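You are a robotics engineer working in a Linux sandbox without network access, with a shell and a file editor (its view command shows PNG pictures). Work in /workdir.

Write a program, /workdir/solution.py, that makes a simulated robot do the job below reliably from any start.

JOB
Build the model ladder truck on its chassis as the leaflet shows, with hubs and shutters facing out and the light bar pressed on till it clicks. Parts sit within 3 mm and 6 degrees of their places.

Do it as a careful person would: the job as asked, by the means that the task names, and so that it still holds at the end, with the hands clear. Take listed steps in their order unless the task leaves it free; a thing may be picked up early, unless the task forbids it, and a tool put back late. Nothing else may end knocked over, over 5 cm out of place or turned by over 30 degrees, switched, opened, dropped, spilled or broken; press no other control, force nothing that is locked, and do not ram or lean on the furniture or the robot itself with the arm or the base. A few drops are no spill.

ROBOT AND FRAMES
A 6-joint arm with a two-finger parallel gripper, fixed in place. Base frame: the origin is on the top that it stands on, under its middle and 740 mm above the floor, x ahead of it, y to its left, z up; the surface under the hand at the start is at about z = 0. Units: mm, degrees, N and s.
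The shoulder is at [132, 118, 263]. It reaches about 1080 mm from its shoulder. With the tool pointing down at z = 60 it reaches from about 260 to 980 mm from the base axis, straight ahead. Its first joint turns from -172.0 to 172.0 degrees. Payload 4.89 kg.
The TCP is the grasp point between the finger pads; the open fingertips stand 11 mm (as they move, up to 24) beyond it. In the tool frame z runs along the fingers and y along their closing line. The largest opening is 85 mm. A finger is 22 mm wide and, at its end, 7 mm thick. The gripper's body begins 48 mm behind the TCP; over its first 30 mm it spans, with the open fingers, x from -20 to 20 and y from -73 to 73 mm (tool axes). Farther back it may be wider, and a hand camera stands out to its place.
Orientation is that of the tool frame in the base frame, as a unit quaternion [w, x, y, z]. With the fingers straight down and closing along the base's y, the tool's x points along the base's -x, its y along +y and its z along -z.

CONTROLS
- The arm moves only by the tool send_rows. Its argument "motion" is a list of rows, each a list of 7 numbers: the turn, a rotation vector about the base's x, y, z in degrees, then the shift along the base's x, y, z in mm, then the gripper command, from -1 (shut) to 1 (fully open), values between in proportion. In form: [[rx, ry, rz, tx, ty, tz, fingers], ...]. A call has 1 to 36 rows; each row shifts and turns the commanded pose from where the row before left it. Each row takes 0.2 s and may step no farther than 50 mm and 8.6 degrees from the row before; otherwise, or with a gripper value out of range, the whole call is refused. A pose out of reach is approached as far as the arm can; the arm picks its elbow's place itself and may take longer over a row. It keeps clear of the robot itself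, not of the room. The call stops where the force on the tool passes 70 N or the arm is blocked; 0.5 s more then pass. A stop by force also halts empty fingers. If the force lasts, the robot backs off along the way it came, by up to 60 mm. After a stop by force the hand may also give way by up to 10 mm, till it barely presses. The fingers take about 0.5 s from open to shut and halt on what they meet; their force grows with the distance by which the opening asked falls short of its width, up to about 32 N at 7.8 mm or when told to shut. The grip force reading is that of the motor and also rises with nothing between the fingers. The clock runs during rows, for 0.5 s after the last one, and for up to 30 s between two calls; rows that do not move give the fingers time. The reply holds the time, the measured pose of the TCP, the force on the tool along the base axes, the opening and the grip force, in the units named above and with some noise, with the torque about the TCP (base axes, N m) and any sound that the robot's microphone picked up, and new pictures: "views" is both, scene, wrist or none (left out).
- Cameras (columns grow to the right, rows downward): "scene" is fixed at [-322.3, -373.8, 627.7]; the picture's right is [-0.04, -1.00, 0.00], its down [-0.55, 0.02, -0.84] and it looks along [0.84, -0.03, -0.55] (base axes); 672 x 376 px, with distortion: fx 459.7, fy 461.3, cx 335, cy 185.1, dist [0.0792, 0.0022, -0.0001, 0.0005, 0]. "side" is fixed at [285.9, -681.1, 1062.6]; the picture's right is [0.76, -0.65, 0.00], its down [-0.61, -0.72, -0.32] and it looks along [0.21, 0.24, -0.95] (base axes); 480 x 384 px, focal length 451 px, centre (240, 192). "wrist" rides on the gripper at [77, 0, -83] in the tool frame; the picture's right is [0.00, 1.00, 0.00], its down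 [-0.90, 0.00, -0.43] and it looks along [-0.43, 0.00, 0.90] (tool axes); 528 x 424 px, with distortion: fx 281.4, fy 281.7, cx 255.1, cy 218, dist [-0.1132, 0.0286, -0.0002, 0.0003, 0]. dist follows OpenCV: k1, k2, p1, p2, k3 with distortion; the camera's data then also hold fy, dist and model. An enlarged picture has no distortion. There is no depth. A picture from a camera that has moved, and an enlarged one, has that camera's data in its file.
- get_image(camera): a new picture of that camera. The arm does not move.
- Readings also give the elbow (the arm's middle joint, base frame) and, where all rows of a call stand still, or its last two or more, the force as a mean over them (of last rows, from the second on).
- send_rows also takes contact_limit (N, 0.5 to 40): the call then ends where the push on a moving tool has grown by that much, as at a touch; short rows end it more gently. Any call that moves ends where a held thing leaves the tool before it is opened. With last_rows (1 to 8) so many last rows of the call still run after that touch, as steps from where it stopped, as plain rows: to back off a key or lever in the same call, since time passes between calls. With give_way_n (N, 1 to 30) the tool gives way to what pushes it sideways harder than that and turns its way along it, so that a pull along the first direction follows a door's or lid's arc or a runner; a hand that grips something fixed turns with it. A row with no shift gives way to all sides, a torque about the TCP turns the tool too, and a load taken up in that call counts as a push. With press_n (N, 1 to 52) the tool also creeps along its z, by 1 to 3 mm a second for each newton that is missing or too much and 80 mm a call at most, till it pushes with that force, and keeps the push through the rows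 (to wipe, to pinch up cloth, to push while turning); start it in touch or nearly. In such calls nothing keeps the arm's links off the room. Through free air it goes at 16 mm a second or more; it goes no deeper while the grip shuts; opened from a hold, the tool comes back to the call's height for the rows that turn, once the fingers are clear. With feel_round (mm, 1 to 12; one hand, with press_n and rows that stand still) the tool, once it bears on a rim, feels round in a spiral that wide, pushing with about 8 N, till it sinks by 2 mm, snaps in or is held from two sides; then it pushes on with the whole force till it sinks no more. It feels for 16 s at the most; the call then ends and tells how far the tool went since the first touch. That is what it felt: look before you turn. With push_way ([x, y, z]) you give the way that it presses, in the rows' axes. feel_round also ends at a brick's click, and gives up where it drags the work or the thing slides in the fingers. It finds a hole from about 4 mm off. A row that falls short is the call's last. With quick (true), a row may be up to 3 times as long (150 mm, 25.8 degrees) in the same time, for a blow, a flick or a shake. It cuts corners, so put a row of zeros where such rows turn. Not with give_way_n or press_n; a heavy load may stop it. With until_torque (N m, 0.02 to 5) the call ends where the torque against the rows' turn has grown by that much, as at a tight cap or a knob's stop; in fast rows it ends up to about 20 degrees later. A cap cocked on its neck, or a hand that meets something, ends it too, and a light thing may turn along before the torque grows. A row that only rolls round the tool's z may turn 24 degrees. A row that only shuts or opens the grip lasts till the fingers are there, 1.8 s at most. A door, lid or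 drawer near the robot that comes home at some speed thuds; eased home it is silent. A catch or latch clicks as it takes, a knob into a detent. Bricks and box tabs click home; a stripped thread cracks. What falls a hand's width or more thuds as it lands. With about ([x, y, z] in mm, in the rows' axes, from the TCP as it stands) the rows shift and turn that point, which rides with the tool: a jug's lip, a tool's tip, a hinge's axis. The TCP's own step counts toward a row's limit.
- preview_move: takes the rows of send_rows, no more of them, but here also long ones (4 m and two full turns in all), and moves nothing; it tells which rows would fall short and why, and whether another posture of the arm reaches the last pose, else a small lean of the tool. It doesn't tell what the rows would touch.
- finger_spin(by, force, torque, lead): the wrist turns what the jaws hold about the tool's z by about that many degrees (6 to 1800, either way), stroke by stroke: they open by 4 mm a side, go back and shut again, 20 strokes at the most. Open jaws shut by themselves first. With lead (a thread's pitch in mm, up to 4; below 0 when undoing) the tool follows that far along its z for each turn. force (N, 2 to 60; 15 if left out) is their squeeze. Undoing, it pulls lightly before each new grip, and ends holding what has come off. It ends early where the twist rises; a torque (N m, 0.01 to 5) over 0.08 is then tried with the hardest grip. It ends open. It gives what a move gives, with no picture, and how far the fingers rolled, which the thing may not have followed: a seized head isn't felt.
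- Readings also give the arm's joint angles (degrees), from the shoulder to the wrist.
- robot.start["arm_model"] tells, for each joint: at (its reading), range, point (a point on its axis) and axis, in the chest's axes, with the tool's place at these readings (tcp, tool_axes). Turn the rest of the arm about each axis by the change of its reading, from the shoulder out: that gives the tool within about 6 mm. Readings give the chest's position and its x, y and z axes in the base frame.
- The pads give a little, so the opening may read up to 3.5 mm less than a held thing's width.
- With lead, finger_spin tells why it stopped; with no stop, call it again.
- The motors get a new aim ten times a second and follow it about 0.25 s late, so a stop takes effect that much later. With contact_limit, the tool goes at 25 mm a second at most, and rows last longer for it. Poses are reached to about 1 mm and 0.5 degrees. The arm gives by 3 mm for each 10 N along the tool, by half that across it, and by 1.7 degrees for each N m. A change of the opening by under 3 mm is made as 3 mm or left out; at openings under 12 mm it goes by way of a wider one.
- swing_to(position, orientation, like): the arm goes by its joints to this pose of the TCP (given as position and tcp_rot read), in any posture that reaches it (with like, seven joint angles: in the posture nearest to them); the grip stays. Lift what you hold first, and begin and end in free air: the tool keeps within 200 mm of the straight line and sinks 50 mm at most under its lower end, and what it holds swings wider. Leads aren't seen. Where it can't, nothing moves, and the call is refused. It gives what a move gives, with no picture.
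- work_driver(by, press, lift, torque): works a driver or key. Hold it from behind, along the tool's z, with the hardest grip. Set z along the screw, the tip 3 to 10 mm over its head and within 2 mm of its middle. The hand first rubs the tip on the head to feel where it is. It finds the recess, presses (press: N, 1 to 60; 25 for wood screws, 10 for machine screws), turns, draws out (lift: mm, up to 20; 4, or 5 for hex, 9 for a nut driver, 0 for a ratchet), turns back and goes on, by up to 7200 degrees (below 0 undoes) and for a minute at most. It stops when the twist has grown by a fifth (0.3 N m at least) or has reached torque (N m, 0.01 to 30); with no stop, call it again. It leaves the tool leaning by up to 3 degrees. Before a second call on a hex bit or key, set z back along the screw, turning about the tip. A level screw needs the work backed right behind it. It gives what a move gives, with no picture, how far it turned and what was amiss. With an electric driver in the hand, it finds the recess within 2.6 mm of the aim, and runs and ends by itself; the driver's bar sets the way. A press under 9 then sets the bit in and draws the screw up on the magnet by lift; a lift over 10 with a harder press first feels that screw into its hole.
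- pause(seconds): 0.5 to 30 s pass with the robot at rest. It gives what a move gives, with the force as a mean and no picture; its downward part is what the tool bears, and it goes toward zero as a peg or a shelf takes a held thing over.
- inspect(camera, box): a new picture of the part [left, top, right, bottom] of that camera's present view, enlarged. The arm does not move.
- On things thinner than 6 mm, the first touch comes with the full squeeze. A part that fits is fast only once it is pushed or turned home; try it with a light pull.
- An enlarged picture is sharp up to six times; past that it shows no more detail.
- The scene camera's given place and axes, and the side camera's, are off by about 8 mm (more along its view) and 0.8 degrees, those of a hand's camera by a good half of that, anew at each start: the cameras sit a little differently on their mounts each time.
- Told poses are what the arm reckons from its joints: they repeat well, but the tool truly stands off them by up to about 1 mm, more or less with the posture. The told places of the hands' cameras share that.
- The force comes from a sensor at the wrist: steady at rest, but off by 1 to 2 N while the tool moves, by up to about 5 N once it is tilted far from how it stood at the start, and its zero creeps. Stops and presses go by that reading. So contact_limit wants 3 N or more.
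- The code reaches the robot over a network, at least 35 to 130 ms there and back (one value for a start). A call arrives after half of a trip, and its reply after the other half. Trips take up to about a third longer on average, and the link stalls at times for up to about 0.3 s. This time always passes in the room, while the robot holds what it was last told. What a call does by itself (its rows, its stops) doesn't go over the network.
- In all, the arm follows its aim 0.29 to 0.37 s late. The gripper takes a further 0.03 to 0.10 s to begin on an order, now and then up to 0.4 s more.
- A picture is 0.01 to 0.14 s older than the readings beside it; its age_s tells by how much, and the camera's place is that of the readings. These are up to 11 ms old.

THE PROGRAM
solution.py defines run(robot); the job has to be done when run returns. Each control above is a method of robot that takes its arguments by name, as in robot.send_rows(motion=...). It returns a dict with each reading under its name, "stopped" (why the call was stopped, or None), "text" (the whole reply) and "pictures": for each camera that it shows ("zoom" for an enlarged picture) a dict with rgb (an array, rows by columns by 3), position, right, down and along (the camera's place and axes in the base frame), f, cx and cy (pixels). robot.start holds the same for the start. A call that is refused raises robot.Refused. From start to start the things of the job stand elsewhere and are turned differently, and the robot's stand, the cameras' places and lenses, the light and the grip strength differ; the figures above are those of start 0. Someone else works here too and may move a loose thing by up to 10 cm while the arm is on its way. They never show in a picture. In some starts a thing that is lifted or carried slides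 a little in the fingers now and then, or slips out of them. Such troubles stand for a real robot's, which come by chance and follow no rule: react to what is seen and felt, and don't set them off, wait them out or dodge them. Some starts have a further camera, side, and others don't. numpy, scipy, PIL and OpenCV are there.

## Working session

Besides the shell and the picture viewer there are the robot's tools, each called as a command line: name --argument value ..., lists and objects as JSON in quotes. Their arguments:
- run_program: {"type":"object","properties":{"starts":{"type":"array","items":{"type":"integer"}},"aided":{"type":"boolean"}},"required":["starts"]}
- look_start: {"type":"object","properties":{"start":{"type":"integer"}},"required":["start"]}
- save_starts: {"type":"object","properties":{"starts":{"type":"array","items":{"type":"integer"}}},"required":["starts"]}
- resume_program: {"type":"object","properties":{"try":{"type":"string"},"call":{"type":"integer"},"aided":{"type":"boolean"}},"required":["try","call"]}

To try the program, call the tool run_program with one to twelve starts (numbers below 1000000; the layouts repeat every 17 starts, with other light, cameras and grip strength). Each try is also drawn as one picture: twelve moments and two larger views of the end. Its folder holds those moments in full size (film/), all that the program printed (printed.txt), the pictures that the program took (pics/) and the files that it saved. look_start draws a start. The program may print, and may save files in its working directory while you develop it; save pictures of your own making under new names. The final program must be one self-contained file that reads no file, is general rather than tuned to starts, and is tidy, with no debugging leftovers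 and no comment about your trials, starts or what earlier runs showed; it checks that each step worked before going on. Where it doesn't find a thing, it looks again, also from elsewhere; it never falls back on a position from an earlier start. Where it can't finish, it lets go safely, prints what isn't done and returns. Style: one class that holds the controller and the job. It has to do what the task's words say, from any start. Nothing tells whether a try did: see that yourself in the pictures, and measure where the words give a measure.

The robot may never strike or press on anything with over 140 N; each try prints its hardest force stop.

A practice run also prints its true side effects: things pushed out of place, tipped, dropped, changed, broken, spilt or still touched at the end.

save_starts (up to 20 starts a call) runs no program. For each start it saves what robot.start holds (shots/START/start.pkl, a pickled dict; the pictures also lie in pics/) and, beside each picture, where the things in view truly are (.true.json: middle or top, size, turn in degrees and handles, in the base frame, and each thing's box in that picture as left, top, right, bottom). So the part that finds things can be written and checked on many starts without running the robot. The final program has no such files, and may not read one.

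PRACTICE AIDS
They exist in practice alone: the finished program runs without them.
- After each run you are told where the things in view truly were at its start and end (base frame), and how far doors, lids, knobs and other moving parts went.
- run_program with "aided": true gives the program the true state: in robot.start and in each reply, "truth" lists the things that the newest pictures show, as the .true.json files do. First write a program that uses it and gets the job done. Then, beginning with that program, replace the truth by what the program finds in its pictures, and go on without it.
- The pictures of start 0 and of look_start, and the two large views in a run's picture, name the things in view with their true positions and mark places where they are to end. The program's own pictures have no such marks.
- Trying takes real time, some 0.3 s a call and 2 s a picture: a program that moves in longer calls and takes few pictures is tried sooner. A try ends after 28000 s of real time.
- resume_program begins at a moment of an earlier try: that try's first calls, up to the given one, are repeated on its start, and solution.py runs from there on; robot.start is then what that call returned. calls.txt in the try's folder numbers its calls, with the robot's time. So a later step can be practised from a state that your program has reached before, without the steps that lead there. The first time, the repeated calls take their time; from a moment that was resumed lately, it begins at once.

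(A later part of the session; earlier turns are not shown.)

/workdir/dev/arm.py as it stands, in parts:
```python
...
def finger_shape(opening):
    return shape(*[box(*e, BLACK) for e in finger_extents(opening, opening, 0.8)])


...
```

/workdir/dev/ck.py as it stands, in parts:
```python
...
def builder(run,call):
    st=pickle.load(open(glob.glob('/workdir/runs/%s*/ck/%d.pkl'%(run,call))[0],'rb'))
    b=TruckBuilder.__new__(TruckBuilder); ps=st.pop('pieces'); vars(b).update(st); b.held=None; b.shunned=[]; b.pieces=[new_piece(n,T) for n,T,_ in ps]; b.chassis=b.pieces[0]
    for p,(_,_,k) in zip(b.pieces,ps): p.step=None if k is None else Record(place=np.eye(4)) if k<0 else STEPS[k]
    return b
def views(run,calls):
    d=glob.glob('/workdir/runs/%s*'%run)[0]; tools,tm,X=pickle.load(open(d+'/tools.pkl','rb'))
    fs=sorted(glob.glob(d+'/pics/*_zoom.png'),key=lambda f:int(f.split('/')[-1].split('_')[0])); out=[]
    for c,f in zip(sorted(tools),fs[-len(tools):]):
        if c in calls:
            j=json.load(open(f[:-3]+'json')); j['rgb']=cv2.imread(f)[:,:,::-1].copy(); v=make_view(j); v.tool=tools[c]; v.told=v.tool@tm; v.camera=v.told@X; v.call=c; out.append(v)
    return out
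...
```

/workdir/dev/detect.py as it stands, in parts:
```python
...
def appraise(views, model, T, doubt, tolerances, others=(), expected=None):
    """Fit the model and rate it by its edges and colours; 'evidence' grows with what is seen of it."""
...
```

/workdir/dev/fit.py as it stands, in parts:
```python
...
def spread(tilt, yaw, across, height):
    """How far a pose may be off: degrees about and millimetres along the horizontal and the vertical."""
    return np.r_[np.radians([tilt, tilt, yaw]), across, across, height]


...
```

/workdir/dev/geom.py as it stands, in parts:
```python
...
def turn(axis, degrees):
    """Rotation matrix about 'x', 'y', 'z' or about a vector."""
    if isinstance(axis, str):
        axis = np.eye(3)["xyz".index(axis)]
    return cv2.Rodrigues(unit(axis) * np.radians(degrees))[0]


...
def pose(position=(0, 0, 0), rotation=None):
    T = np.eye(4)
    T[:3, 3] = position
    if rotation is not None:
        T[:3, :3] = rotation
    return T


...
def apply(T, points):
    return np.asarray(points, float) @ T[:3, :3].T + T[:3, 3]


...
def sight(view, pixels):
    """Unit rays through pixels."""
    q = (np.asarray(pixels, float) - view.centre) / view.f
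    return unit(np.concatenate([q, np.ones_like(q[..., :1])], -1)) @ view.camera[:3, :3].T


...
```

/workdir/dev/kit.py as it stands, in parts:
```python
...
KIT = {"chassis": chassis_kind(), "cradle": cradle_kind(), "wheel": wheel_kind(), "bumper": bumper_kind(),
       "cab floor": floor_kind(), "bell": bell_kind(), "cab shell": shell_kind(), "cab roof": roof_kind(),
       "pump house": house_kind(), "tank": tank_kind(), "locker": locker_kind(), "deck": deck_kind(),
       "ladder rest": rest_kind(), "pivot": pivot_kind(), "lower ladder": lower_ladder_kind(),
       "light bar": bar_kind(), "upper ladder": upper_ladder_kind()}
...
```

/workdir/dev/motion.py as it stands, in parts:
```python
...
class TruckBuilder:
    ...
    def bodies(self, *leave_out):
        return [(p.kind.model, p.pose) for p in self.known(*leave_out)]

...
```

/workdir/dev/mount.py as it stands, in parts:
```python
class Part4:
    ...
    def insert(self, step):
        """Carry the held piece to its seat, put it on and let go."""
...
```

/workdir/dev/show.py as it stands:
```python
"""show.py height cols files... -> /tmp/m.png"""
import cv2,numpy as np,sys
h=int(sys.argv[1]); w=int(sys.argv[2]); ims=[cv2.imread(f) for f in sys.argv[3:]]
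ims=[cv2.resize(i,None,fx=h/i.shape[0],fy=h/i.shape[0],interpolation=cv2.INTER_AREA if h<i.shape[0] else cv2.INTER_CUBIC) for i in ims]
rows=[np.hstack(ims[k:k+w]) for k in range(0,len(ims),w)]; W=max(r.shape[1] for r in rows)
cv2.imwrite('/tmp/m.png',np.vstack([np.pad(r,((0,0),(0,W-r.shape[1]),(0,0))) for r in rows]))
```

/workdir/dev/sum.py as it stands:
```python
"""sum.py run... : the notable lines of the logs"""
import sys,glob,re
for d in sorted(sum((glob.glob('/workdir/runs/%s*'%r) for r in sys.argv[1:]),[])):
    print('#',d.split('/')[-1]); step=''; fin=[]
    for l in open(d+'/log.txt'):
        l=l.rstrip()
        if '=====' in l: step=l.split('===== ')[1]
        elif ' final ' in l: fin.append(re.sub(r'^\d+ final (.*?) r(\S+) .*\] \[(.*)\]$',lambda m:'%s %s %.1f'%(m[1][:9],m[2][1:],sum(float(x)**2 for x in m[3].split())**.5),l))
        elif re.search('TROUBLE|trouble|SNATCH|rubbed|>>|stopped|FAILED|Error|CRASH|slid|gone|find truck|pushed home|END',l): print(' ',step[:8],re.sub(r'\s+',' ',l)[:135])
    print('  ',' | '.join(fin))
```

resume_program --try "023_start12" --call 584 --aided true

```text
start 12: the program ran to its end; ended at 794 s after 8 calls; force stops 0; side effects: truck tank broken; picture: runs/024_start12/film.png
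truly, at the start (base frame, mm): model truck chassis middle [625.0, -393.0, 34.0], turned -45.0 degrees; model wheel middle [486.0, -399.0, 23.0], turned -45.0 degrees; model wheel middle [530.0, -443.0, 23.0], turned -45.0 degrees; model wheel middle [573.0, -487.0, 23.0], turned -45.0 degrees; model wheel middle [617.0, -531.0, 23.0], turned -45.0 degrees; silver bumper middle [462.0, -191.0, 18.0], turned 18.0 degrees; cab floor middle [344.0, -247.0, 24.0], turned -87.0 degrees; red cab shell middle [216.0, -305.0, 28.0], turned 25.0 degrees; white cab roof middle [383.0, -123.0, 18.0], turned -29.0 degrees; silver pump house middle [415.0, -323.0, 30.0], turned -105.0 degrees; blue water tank middle [818.0, -532.0, 26.0], turned -54.0 degrees; red side locker middle [786.0, -579.0, 23.0], turned -45.0 degrees; red side locker middle [877.0, -626.0, 23.0], turned 51.0 degrees; silver top deck middle [697.0, -693.0, 17.0], turned -87.0 degrees; yellow ladder pivot middle [561.0, -658.0, 24.0], turned 109.0 degrees; black ladder rest middle [523.0, -139.0, 7.0], turned 167.0 degrees
truly, at the end (base frame, mm): model truck chassis middle [625.0, -393.0, 34.0], turned -45.0 degrees; model wheel middle [558.0, -359.0, 37.0], turned -45.0 degrees; model wheel middle [591.0, -326.0, 37.0], turned 135.0 degrees; model wheel middle [645.0, -446.0, 37.0], turned 135.0 degrees; model wheel middle [679.0, -413.0, 37.0], turned -45.0 degrees; silver bumper middle [546.0, -314.0, 48.0], turned -47.0 degrees; cab floor middle [575.0, -342.0, 68.0], turned -45.0 degrees; red cab shell middle [574.0, -343.0, 75.0], turned -45.0 degrees; white cab roof middle [575.0, -343.0, 99.0], turned -45.0 degrees; silver pump house middle [608.0, -377.0, 74.0], turned -45.0 degrees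; blue water tank middle [3466.0, -5798.0, -60723.0], turned -54.0 degrees; red side locker middle [786.0, -579.0, 23.0], turned -45.0 degrees; red side locker middle [877.0, -626.0, 23.0], turned 51.0 degrees; silver top deck middle [697.0, -693.0, 17.0], turned -87.0 degrees; yellow ladder pivot middle [561.0, -658.0, 24.0], turned 109.0 degrees; black ladder rest middle [523.0, -139.0, 7.0], turned 167.0 degrees
43.5 0.1
36 35.6 0.1 [0.4, 0.5, -0.5] []
33 32.7 0.0 [0.3, 0.4, -0.6] []
29 30.0 4.4 [0.2, 0.5, -0.8] []
26 30.0 19.8 [0.3, 0.3, -0.9] []
23 30.0 33.8 [0.9, -0.2, -0.3] []
20 18.9 0.1 [0.7, -0.1, -0.6] ['heard: crash']
10 10.0 0.0 [0.6, 0.2, -0.7] []
0 0.0 35.3 [1.1, 0.3, -0.6] []
```

```bash
cd /workdir; cp /tmp/sol_023.py solution.py
python dev/sum.py 023_start6 | head -24;  awk '/===== tank/{p=1} p' runs/023_start6/log.txt | sed 's/  */ /g' | cut -c1-135 | head -44
```

```text
# 023_start6
  wheel 112 slid? r0.53 s0.58 c0.92 n79 [0.07 0.03 0.82] [0.01 1.55 0.04] 2.71
  wheel 154 slid? r0.53 s0.58 c0.92 n75 [-0.02 -0.01 0.87] [-0. 1.48 -0.12] 3.16
  cab roof 541 slid? r0.53 s0.61 c0.86 n141 [ 1.12 0.08 -1.17] [-0.15 -4.16 0.1 ] 11.73
  cab roof 544 slid? r0.45 s0.57 c0.79 n134 [-1.79 0.12 3.71] [ 0.2 -4.04 0.01] 11.55
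  cab roof 554 rubbed, short 4.7 [-0.4 1.1 2.3] [ 0.98 0.1 -4.6 0.08 0.17 -0.15]
  cab roof 562 rubbed, short 4.84 [0.5 2.3 1.9] [ 1.29 -0. -4.66 -0.23 0.11 -0.08]
  cab roof 569 rubbed, short 6.26 [-0.7 -0.1 -0.8] [ 1.49 -0.03 -6.08 0.35 0.02 -0.2 ]
  cab roof 572 slid? r0.50 s0.63 c0.80 n133 [-1.84 0.01 2.42] [ 0.01 -3.34 0.38] 13.29
  cab roof 576 rubbed, short 2.97 [-0.3 -1.1 1.6] [ 0.17 0.04 -3.06 -0.06 -0.13 0.09]
  cab roof 584 rubbed, short 3.3 [-0.2 -0.9 2.1] [ 0.3 0.7 -3.37 0.18 -0.21 -0.28]
  cab roof 592 rubbed, short 2.43 [ 0. -0.4 1.6] [ 0.2 0.95 -2.49 -0.04 0.09 0.09]
  cab roof 600 rubbed, short 2.84 [-6.1 0.4 3.2] [ 0.75 -0.69 -2.74 0.19 -0.21 0.01]
  cab roof 608 rubbed, short 5.93 [-0.5 -0.2 -0.3] [ 1.72 -0.31 -5.67 0.05 -0.16 -0.04]
  cab roof 610 TROUBLE the cab roof does not go on
  cab roof 645 slid? r0.48 s0.57 c0.83 n139 [-0.25 -0.07 -4.68] [ -0.24 -14.43 0.06] 11.0
  cab roof 650 slid? r0.47 s0.56 c0.84 n145 [-0.79 0.19 -9.89] [ -0.01 -24.66 0.1 ] 12.75
  tank 703 plan w42+14 tip [-0.06 -0. 17.8 ] dir [ 0.44 -0. -0.9 ] lean 36 cost 10.6 SNATCH
  tank 714 slid? r0.57 s0.57 c1.00 n128 [-0.17 0.01 5.74] [-2.05 -1.83 3.47] 100.06
  tank 719 slid? r0.57 s0.57 c1.00 n146 [ 1.87 0.39 -2.21] [0.43 4.05 0.48] 8.74
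  tank 753 slid? r0.51 s0.54 c0.95 n84 [ 5.04 -0.03 7.43] [-0.09 0.76 0.09] 19.64
  tank 787 slid? r0.55 s0.73 c0.75 n123 [0.5 0.03 3.15] [ 0.02 -1.54 -0.05] 67.47
  tank 818 slid? r0.37 s0.38 c0.99 n92 [-7.37 0.14 7.49] [ 0.17 17.51 -0.36] 14.62
  tank 887 slid? r0.40 s0.41 c0.99 n87 [-7.56 0.27 7.33] [ 0.12 17.39 -0.31] 22.81
697 ===== tank
703 examine tank r0.76 s0.77 c0.99 n437 lead inf [-0.43 -0.35 -0.07 -0.64 0.13 -0.02]
703 plan w42+14 tip [-0.06 -0. 17.8 ] dir [ 0.44 -0. -0.9 ] lean 36 cost 10.6 SNATCH
707 pick tank r0.77 s0.79 c0.98 n220 [ 0.18 -0.18 0.11 0.04 0.02 0.12]
712 shut 32.8 of 42.0 at [ 2.19 -2.6 -3.42 0.22 -0.08 -0.03] [0.3 0.8 7.5]
714 hold r0.11 s0.13 c0.91 n136 [-0.02 0.18 0. ] [0.02 0.08 0.17] 32.5
714 slid? r0.57 s0.57 c1.00 n128 [-0.17 0.01 5.74] [-2.05 -1.83 3.47] 100.06
719 hold r0.53 s0.53 c1.00 n141 [ 0.06 0.36 -0.1 ] [ 0.21 0.22 -0.03] 31.2
719 slid? r0.57 s0.57 c1.00 n146 [ 1.87 0.39 -2.21] [0.43 4.05 0.48] 8.74
724 put down tank 38 0.14 [-0.3 0. 2.1]
735 examine tank r0.78 s0.79 c0.99 n549 lead 7 [ -0.23 -3.96 28.52 0.18 -179.99 -0.22]
738 examine tank r0.78 s0.79 c0.98 n729 lead 5 [ -0.18 -3.95 28.54 -0.15 179.98 0.31]
738 plan w30+14 tip [ 6.47 0. 12.37] dir [0.64 0. 0.77] lean 40 cost 26.7 [-1. 0. 0. 66.37] 
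742 pick tank r0.78 s0.78 c1.00 n139 [-0.36 0.07 -0.02 0. -0.01 -0.12]
747 shut 29.9 of 30.0 at [-0.16 0.25 0.44 -0.07 0.09 0.23] [ 0.3 -1. 0.1]
749 hold r0.49 s0.56 c0.88 n88 [0.1 0.04 0.01] [ 0.04 0.1 -0.05] 29.9
753 hold r0.49 s0.56 c0.88 n88 [-0.12 0.03 0.05] [-0.05 -0.22 0.04] 29.9
753 slid? r0.51 s0.54 c0.95 n84 [ 5.04 -0.03 7.43] [-0.09 0.76 0.09] 19.64
758 put down tank 0 0.75 [-0.6 0.2 -0.4]
769 examine tank r0.72 s0.73 c0.99 n509 lead 17 [ -0.35 -0.34 27.59 -0.03 -179.95 -0.22]
772 examine tank r0.72 s0.73 c0.98 n714 lead 12 [ -0.25 -0.29 27.63 -179.8 -0.06 0.01]
772 plan w30+14 tip [ 6.47 0. 15.63] dir [ 0.64 0. -0.77] lean 50 cost 13.36 [0. 0. 1. 8.37] 
776 pick tank r0.77 s0.77 c1.00 n116 [ 0.01 -0.13 0.05 0.02 0.02 -0.05]
781 shut 29.9 of 30.0 at [-0.07 0.08 -0.4 -0.08 0.14 -0.12] [-0.6 -0.7 -0.9]
783 hold r0.72 s0.73 c0.99 n127 [ 0.14 0.04 -0.02] [ 0.09 -0.08 0.13] 29.9
787 hold r0.25 s0.36 c0.70 n120 [-0.24 0.08 0.24] [ 0. 0.86 -0.09] 29.9
787 slid? r0.55 s0.73 c0.75 n123 [0.5 0.03 3.15] [ 0.02 -1.54 -0.05] 67.47
792 put down tank 0 0.38 [-0.9 -0.1 1.3]
804 examine tank r0.77 s0.78 c0.99 n565 lead 4 [ -1.04 -0.44 28.44 -0.07 -179.99 -0.24]
807 examine tank r0.78 s0.78 c0.99 n747 lead 5 [ -0.89 -0.44 28.43 -179.85 0.03 0.16]
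807 plan w30+14 tip [ 6.47 0. 12.37] dir [0.64 0. 0.77] lean 40 cost 26.68 [-1. 0. 0. 66.37] 
811 pick tank r0.79 s0.79 c1.00 n139 [-0.03 -0.6 -0.07 0. 0. -0.07]
816 shut 29.9 of 30.0 at [ 0.43 0.01 -0.17 -0.18 0.05 0.14] [-1.4 0.5 1.1]
818 hold r0.48 s0.55 c0.87 n88 [0.11 0.01 0. ] [ 0.11 0.24 -0.14] 29.9
818 slid? r0.37 s0.38 c0.99 n92 [-7.37 0.14 7.49] [ 0.17 17.51 -0.36] 14.62
822 hold r0.50 s0.56 c0.88 n89 [-0.07 0.04 0.07] [ 0. -0.19 -0.01] 29.9
827 put down tank 0 0.67 [-0.5 0.7 -1. ]
838 examine tank r0.73 s0.74 c0.98 n507 lead 15 [ -0.2 -0.21 27.9 -0.1 -179.99 -0.25]
841 examine tank r0.74 s0.75 c0.99 n711 lead 10 [ -0.19 -0.11 27.98 -179.83 -0.04 -0.09]
841 plan w30+14 tip [ 6.47 0. 15.63] dir [ 0.64 0. -0.77] lean 50 cost 13.37 [0. 0. 1. 8.37] 
845 pick tank r0.77 s0.77 c1.00 n117 [ 0. -0.26 -0.16 -0.02 0.02 -0.05]
850 shut 29.9 of 30.0 at [-0.06 -0.58 0.41 -0.05 0.28 -0.39] [-1.1 0.1 -1.2]
852 hold r0.70 s0.71 c0.99 n126 [0.55 0.07 0.22] [ 0.15 -0.15 0.15] 29.9
856 hold r0.50 s0.70 c0.72 n125 [-0.13 0.07 0.17] [ 0.02 0.02 -0.01] 29.9
```

```bash
cd /workdir; awk '/===== cab roof/{p=1} p' runs/023_start6/log.txt | sed 's/  */ /g' | cut -c1-125 | head -14; ls runs/023_start6/fits | grep roof | head -8 | tr '\n' ' '; cd runs/023_start6/fits; python /workdir/dev/show.py 380 3 $(ls | grep "hold_cab_roof" | head -3) 0645_hold* 0753_hold* 0818_hold*
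```

```text
519 ===== cab roof
527 examine cab roof r0.62 s0.67 c0.94 n435 lead 33 [-0.12 -0.16 -0.04 -4.35 0.23 0.36]
530 examine cab roof r0.62 s0.66 c0.94 n652 lead 61 [-0.17 -0.2 0.12 -5.36 1.71 0.12]
530 plan w60+14 tip [0. 3.17 7.07] dir [ 0. 0.17 -0.98] lean 3 cost 3.33 
534 pick cab roof r0.72 s0.75 c0.96 n178 [ 0.05 0.06 0.03 0.01 -0.01 -0.07]
539 shut 60.1 of 60.0 at [-0.21 0.4 -0.35 -0.06 0.32 -0.07] [-0.6 -1.1 -0.5]
541 hold r0.46 s0.53 c0.86 n176 [-0.05 0.09 -0.27] [-0.08 -0.79 -0.03] 60.1
541 slid? r0.53 s0.61 c0.86 n141 [ 1.12 0.08 -1.17] [-0.15 -4.16 0.1 ] 11.73
544 hold r0.40 s0.51 c0.78 n134 [ 0.68 -0.12 0.37] [ 0.04 0.27 -0.02] 60.1
544 slid? r0.45 s0.57 c0.79 n134 [-1.79 0.12 3.71] [ 0.2 -4.04 0.01] 11.55
544 truck s0.70 n810 [-0.08 0.21 -0.2 0.12 0.02 0.12]
549 hold r0.51 s0.62 c0.82 n135 [-0.05 -0.39 -0.02] [ 0.02 -0.16 -0.08] 60.1
549 truck s0.69 n1607 [ 0.05 0.14 -0.12 0.05 0.02 -0.05]
552 touch, short 4.7 [-0.4 -0.7 0.6] [ 1.66 0.1 -4.43 0.04 0.17 0.17]
0530_examine_cab_roof.jpg 0534_pick_cab_roof.jpg 0541_hold_cab_roof.jpg 0544_hold_cab_roof.jpg 0549_hold_cab_roof.jpg 0557_hold_cab_roof.jpg 0565_hold_cab_roof.jpg 0572_hold_cab_roof.jpg 
```

View /tmp/m.png

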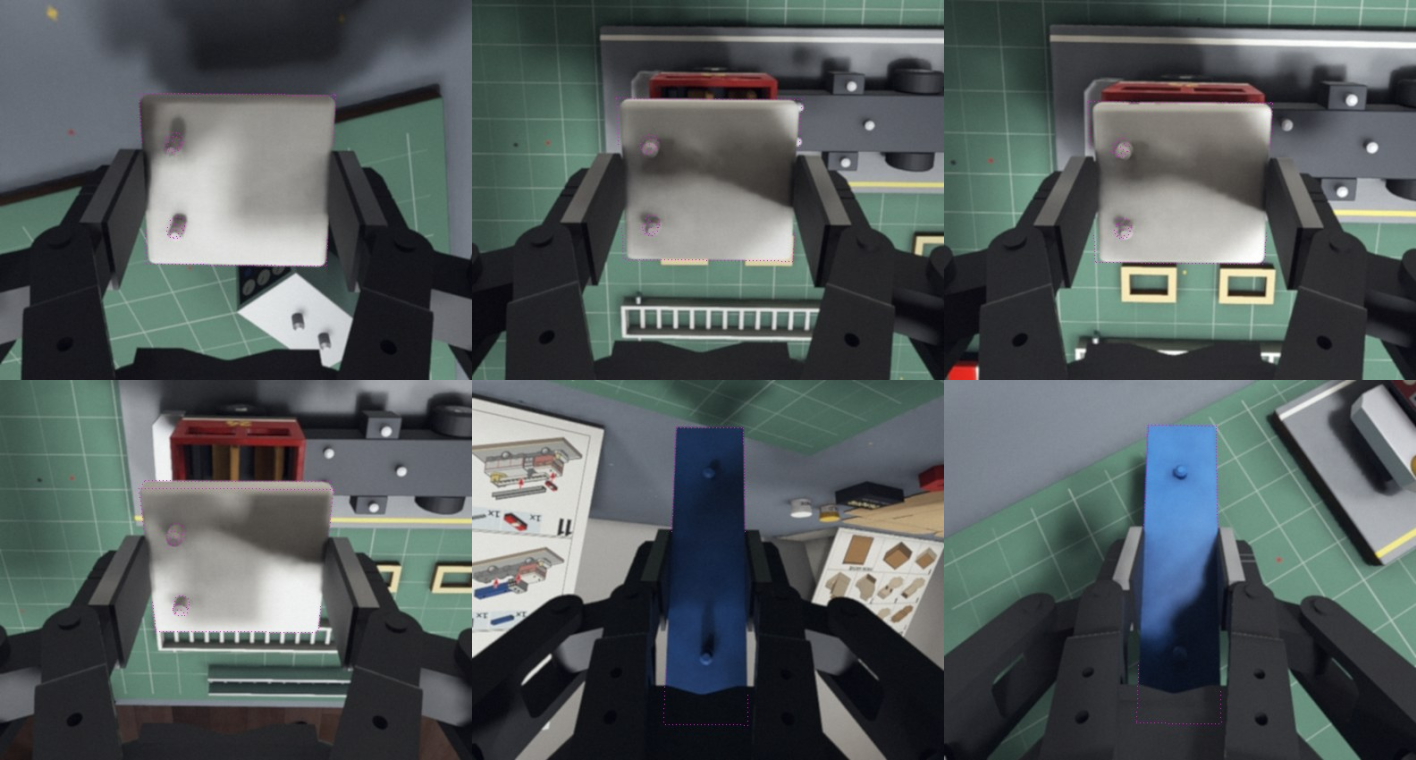

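```bash
cd /workdir; grep -h "^64[0-9]\|^65[0-9]" runs/023_start6/log.txt | sed 's/  */ /g' | cut -c1-110 | head -6; cat > /tmp/t.py <<'E'
import sys; sys.path.insert(0,'/workdir/dev')
from ck import *
run='023_start6'; b=builder(run,697); part=KIT['tank']
tank=[p for p in b.pieces if p.name=='tank'][0]; others=b.bodies(tank)
for lo,hi,up in [(728,739,2),(762,773,0),(797,808,2)]:
    vs=views(run,range(lo,hi))
    for v in vs: v.blockers=[(finger_shape(44),v.tool)]
    # locate roughly: the point where the views' axes meet
    A=sum(np.eye(3)-np.outer(v.camera[:3,2],v.camera[:3,2]) for v in vs); c=np.linalg.solve(A,sum((np.eye(3)-np.outer(v.camera[:3,2],v.camera[:3,2]))@v.camera[:3,3] for v in vs))
    best=None
    for yaw in range(0,180,15):
        R=turn('z',yaw)@(np.eye(3) if up==2 else turn('y',90)); T=pose(c-R@part.model.middle,R)
        r=appraise(vs,part.model,T,spread(3,10,8,8),(6,4,2.5,1.5,.8,.5,.35),others)
        best=r if best is None or r.support*r.count>best.support*best.count else best
    print(lo,len(vs))
    for T in [np.eye(4)]+part.tumbles:
        r=appraise(vs,part.model,best.pose@T,spread(2,3,2,2),(2,1.2,.8,.5,.35),others)
        print('  up',r.pose[2,:3].round(1),'peg',r.pose[:3,2].round(1),'n',r.count,'sum %.0f'%(r.support*r.count),'low %.1f'%(apply(r.pose,part.model.corners)[:,2].min()-b.mat[2,3]),'col %.1f'%(r.evidence-r.count*(r.support-.5)))
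E
python /tmp/t.py
```

```text
640 shut 60.1 of 60.0 at [ 0.34 0.06 0.1 -0.1 0.4 0.02] [-0.5 -0.7 0. ]
642 hold r0.52 s0.65 c0.79 n178 [-0.04 0. -0.09] [ 0.02 -0.3 -0.16] 60.1
645 hold r0.47 s0.55 c0.85 n172 [-0.08 -0.06 -0.06] [ 0.07 -0.07 0. ] 60.1
645 slid? r0.48 s0.57 c0.83 n139 [-0.25 -0.07 -4.68] [ -0.24 -14.43 0.06] 11.0
645 truck s0.63 n819 [-0.15 -0.73 0.17 0.06 -0.11 0.42]
650 hold r0.48 s0.55 c0.87 n173 [0.05 0.06 0.02] [ 0. -0.09 0.11] 60.1
728 4
  up [-0.  -0.1  1. ] peg [0.  0.1 1. ] n 807 sum 258 low 54.4 col -727.1
  up [0.  0.1 1. ] peg [0.  0.1 1. ] n 740 sum 245 low 54.4 col -725.7
  up [-0.   1.   0.1] peg [-0.  -1.   0.1] n 785 sum 247 low 55.9 col -733.2
  up [ 0.   1.  -0.1] peg [ 0.   1.  -0.1] n 768 sum 242 low 55.7 col -738.8
  up [-0.  -1.  -0.1] peg [ 0.   1.  -0.1] n 767 sum 240 low 55.7 col -738.7
  up [ 0.  -1.   0.1] peg [-0.  -1.   0.1] n 783 sum 243 low 55.7 col -737.0
  up [-0.   0.1 -1. ] peg [-0.  -0.1 -1. ] n 736 sum 228 low 50.6 col -742.1
  up [ 0.  -0.1 -1. ] peg [-0.  -0.1 -1. ] n 735 sum 228 low 50.5 col -739.9
762 4
  up [-1.  0. -0.] peg [-0.5  0.9 -0. ] n 525 sum 178 low 83.3 col 0.8
  up [ 1. -0. -0.] peg [-0.5  0.9 -0. ] n 522 sum 176 low 83.5 col -3.2
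  up [-1. -0. -0.] peg [ 0.8  0.5 -0. ] n 527 sum 169 low 82.6 col 1.0
  up [ 1. -0.  0.] peg [-0.8 -0.5  0. ] n 587 sum 186 low 81.4 col -8.0
  up [-1. -0.  0.] peg [-0.8 -0.5  0. ] n 581 sum 183 low 81.6 col -8.8
  up [ 1.  0. -0.] peg [ 0.8  0.5 -0. ] n 530 sum 166 low 82.0 col -2.1
  up [-1.  -0.1  0. ] peg [ 0.5 -0.9  0. ] n 570 sum 189 low 82.1 col -14.9
  up [1. 0. 0.] peg [ 0.5 -0.9  0. ] n 568 sum 186 low 81.7 col -9.7
797 4
  up [0.  0.1 1. ] peg [ 0.  -0.1  1. ] n 867 sum 211 low 54.4 col -712.7
  up [-0.  -0.1  1. ] peg [ 0.  -0.1  1. ] n 876 sum 215 low 54.7 col -706.1
  up [ 0.   1.  -0.1] peg [ 0.9 -0.5 -0.1] n 847 sum 213 low 55.1 col -721.7
  up [-0.   1.   0.1] peg [-0.9  0.5  0.1] n 825 sum 202 low 55.0 col -706.3
  up [ 0.  -1.   0.1] peg [-0.9  0.5  0.1] n 824 sum 204 low 54.7 col -705.6
  up [-0.  -1.  -0.1] peg [ 0.9 -0.5 -0.1] n 843 sum 193 low 55.0 col -698.0
  up [ 0.  -0.1 -1. ] peg [-0.   0.1 -1. ] n 713 sum 160 low 50.1 col -711.5
  up [-0.   0.1 -1. ] peg [-0.   0.1 -1. ] n 786 sum 194 low 50.3 col -721.9
```

```bash
cd /workdir; python - <<'E'
s=open('/tmp/t.py').read()
s=s.replace("A=sum(np.eye(3)-np.outer(v.camera[:3,2],v.camera[:3,2]) for v in vs); c=np.linalg.solve(A,sum((np.eye(3)-np.outer(v.camera[:3,2],v.camera[:3,2]))@v.camera[:3,3] for v in vs))","P=[np.eye(3)-np.outer(d,d) for d in (sight(v,v.size/2) for v in vs)]; c=np.linalg.solve(sum(P),sum(p@v.camera[:3,3] for p,v in zip(P,vs)))")
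s=s.replace("in [(728,739,2),(762,773,0),(797,808,2)]","in [(728,739,2),(762,773,0)]")
s=s.replace("        print('  up'","        if r.support>0.62: print('  up'")
open('/tmp/t.py','w').write(s)
E
python /tmp/t.py
```

```text
728 4
  up [0. 0. 1.] peg [ 0. -0.  1.] n 834 sum 645 low 0.5 col 1110.8
  up [-0. -0.  1.] peg [ 0. -0.  1.] n 835 sum 647 low 0.5 col 1111.2
  up [ 0. -0. -1.] peg [-0.  0. -1.] n 731 sum 580 low -5.5 col 1130.9
  up [-0.  0. -1.] peg [-0.  0. -1.] n 729 sum 579 low -5.5 col 1131.0
762 4
  up [-1.  0.  0.] peg [-0.5  0.9  0. ] n 673 sum 485 low 0.2 col 897.2
  up [ 1. -0.  0.] peg [-0.5  0.9  0. ] n 674 sum 487 low 0.3 col 897.2
  up [-1. -0.  0.] peg [ 0.5 -0.9  0. ] n 714 sum 523 low 0.2 col 892.9
  up [ 1.  0. -0.] peg [ 0.5 -0.9 -0. ] n 711 sum 521 low 0.2 col 892.8
```

```bash
cd /workdir; awk '/===== lower ladder/{p=1} /===== light/{p=0} p' runs/023_start7/log.txt | sed 's/  */ /g' | cut -c1-110 | grep -v "truck s" | head -34; grep -h "centre" runs/023_start11/log.txt | sed 's/.*centre//' | tr -d '\n'; grep "^27[0-9]\|^104[0-9]" runs/023_start11/log.txt | grep short | sed 's/  */ /g' | cut -c1-100
```

```text
1090 ===== lower ladder
1096 examine lower ladder r0.67 s0.76 c0.88 n1092 lead 24 [-0.22 -0.53 -0.25 -4.01 -0.41 0.12]
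1099 examine lower ladder r0.63 s0.74 c0.85 n1564 lead 28 [-0.21 -0.51 -0.38 -4.31 -0.43 0.09]
1103 examine lower ladder r0.63 s0.74 c0.85 n2082 lead 38 [-0.27 -0.49 -0.33 -4.35 -0.48 0.09]
1103 plan w27+14 tip [0. 0. 1.28] dir [ 0. 0. -1.] lean 0 cost 1.25 
1107 pick lower ladder r0.72 s0.77 c0.94 n594 [-0.02 0.14 -0.04 -0.01 0.01 0.04]
1112 shut 27.2 of 27.3 at [ 0.07 0.16 -0.37 0.13 0.01 -0.46] [-0.2 -0.3 0.9]
1114 hold r0.65 s0.72 c0.90 n579 [-0.01 0.07 0.08] [-0.06 -0.15 0.41] 27.2
1117 hold r0.53 s0.56 c0.94 n581 [ 0.47 -0.09 0.51] [ 0.07 0.28 -0.32] 26.8
1122 hold r0.56 s0.60 c0.93 n572 [ 0.28 -0.05 0.61] [ 0.01 0.99 -0.06] 26.8
1124 touch, short 3.07 [ 0.2 -1.4 0.9] [ 0.23 0.05 -3.08 -0.04 0.14 -0.06]
1126 rubbed, short 3.07 [ 1.8 -0.6 4.5] [-0.55 -0.02 -3.06 -0.09 0.04 -0.42]
1127 pushed, short 2.37 [ 0.5 -1. 0.8] [-0.82 0.12 -2.35 0.02 -0.01 -0.42]
1129 hold r0.58 s0.63 c0.92 n571 [0.32 0.02 0.19] [0.05 0.92 0.04] 26.8
1132 touch, short 2.79 [ 0. -1.3 0.7] [ 0.64 -0.22 -2.82 0.14 0.02 -0.34]
1134 rubbed, short 2.49 [ 1.4 -0.1 4.9] [-0.41 0.28 -2.48 -0.12 -0. -0.44]
1135 pushed, short 2.19 [ 0. -1.6 0.7] [-0.47 -0.08 -2.18 0.03 0.06 -0.44]
1137 hold r0.58 s0.63 c0.92 n578 [0.02 0.03 0.04] [-0.06 0.63 0.05] 26.8
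1139 touch, short 12.38 [ 0.1 -0.2 0.7] [ -0.82 -0.63 -12.36 0.11 -0.48 0.1 ]
1141 rubbed, short 11.08 [-0.1 -0.8 -0.7] [ -1.25 0.14 -11.04 0.08 -0.23 -0.15]
1142 pushed, short 1.68 [ 0.4 -0.9 0.6] [-0.52 -0.43 -1.66 0.04 0.28 -0.15]
1142 centre [-0.64 1.26]
1149 check lower ladder r0.67 s0.74 c0.91 n994 lead 29 [ 0.99 -0.32 0.27 -0.04 0.06 0.32]
 [-0.2  0.4] [-0.23 -0.03] [-0.42 -0.58] [-0.47  0.41] [ 0.44 -0.08] [-0.24  0.36] [0.05 0.02] [-0.11 -0.51] [-0.26  0.11] [-0.87  0.27] [-0.33 -0.12] [-0.21 -0.29] [-0.24 -0.03] [ 0.7  -0.07] [-2.1   1.47]274 touch, short 4.16 [ 0.4 -0.7 -0.3] [ 0.05 -0.23 -4.16 0.08 0. -0. ]
276 rubbed, short 2.76 [-0.4 0. -0.2] [-0.44 -0.15 -2.76 -0.24 0.13 -0.15]
277 pushed, short -0.34 [-0.5 -0.3 0.6] [-0.43 -0.14 0.34 -0.24 0.13 -0.15]
1045 touch, short 6.92 [-0.3 -0.1 1.3] [-0.39 -0.15 -6.92 0.05 0.06 0.12]
1047 rubbed, short 4.71 [-0.6 0.3 0.4] [-1.16 -0.09 -4.71 0.05 0.06 -0.14]
1048 pushed, short -0.79 [-0.3 -0.6 2. ] [-1.08 -0.18 0.78 -0.06 0.1 -0.14]
```

```bash
cd /workdir; grep -B9 -A9 "met something" runs/023_start12/log.txt | sed 's/  */ /g' | cut -c1-120;  grep -A12 "roof.*held thing\|TROUBLE the arm stopped 148" runs/023_start12/log.txt | sed 's/  */ /g' | cut -c1-120 | head -9
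```

```text
87 ===== wheel
93 examine wheel r0.69 s0.72 c0.96 n402 lead 82 [-0.5 -0.69 -0.13 -0.93 -0.3 0.21]
93 plan w28+14 tip [ 0. -6. 17.] dir [0. 0. 1.] lean 0 cost 3.48 
97 pick wheel r0.72 s0.74 c0.97 n225 [ 0.25 0.29 0.03 0. 0. -0.01]
102 shut 27.5 of 28.0 at [-0.14 -0.69 -0.54 0.03 -0.36 -0.26] [ 0.5 0.2 -0.5]
104 hold r0.64 s0.71 c0.91 n210 [0.05 0.06 0.04] [-0.02 -0.25 0.05] 27.5
107 hold r0.60 s0.65 c0.91 n114 [ 0.04 0.01 -0.02] [ 0.03 0.02 -0.01] 27.5
107 truck s0.71 n534 [-0.2 -0.09 0.22 -0. 0.01 0.01]
109 stopped: stopped in row 9: the held thing left the tool; the commanded pose is now the measured one
109 TROUBLE the hand met something 12 mm before its goal
137 search wheel True [0.73 0.47 0.36] [-58.5 41.73 22.05 0.87 0.03 0.5 ]
146 examine wheel r0.75 s0.76 c0.98 n486 lead 81 [-0.51 -0.3 -0.4 -1.31 -1.06 0.98]
146 plan w28+14 tip [ 0. -6. 8.5] dir [-0. -0. -1.] lean 1 cost 3.39 
150 pick wheel r0.68 s0.72 c0.94 n158 [ 0.07 -0.18 -0.04 -0.19 0.01 -0.11]
155 shut 28.1 of 28.0 at [-0.78 -0.22 -0.08 -0.01 -0.21 -0.13] [ 0.5 0.5 -0.8]
157 hold r0.66 s0.69 c0.96 n139 [-0.49 0.01 -0.17] [0. 0.44 0.04] 28.1
160 hold r0.65 s0.68 c0.96 n80 [0.01 0.02 0.01] [-0.01 -0.01 0.01] 28.1
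160 truck s0.78 n597 [ 0.08 0.13 0.12 -0. -0.03 0.02]
165 hold r0.57 s0.60 c0.95 n79 [ 0.04 -0.06 0.01] [-0.01 0.01 -0.02] 28.1
467 TROUBLE the arm stopped 148 mm short: stopped in row 8: the held thing left the tool; the commanded pose is now the 
495 gone: ladder rest r0.01 s0.03 c0.52 n139
495 search cab roof True [0.78 0.66 0.57 0.46] [-245.95 113.21 -0.39 0.06 -0.02 1. ]
495 search ladder rest True [0.8 0.62 0.48 0.46] [-249.75 173.93 -1.83 1. -0.02 0.01]
504 examine cab roof r0.68 s0.71 c0.95 n574 lead 59 [-0.37 0.37 0.87 0.47 3.12 0.09]
504 plan w60+14 tip [ 0. -0. 6.5] dir [-0. -0. -1.] lean 0 cost 2.06 
508 pick cab roof r0.76 s0.79 c0.96 n216 [-0.11 -0.28 0.1 -0.08 0.01 0.08]
513 shut 59.9 of 60.0 at [ 0.29 -0.2 -0.81 0.26 -0.25 0.12] [0.9 0.5 3.6]
515 hold r0.64 s0.70 c0.92 n179 [-0.1 0. -0.08] [ 0.02 -0.66 -0.01] 59.9
```

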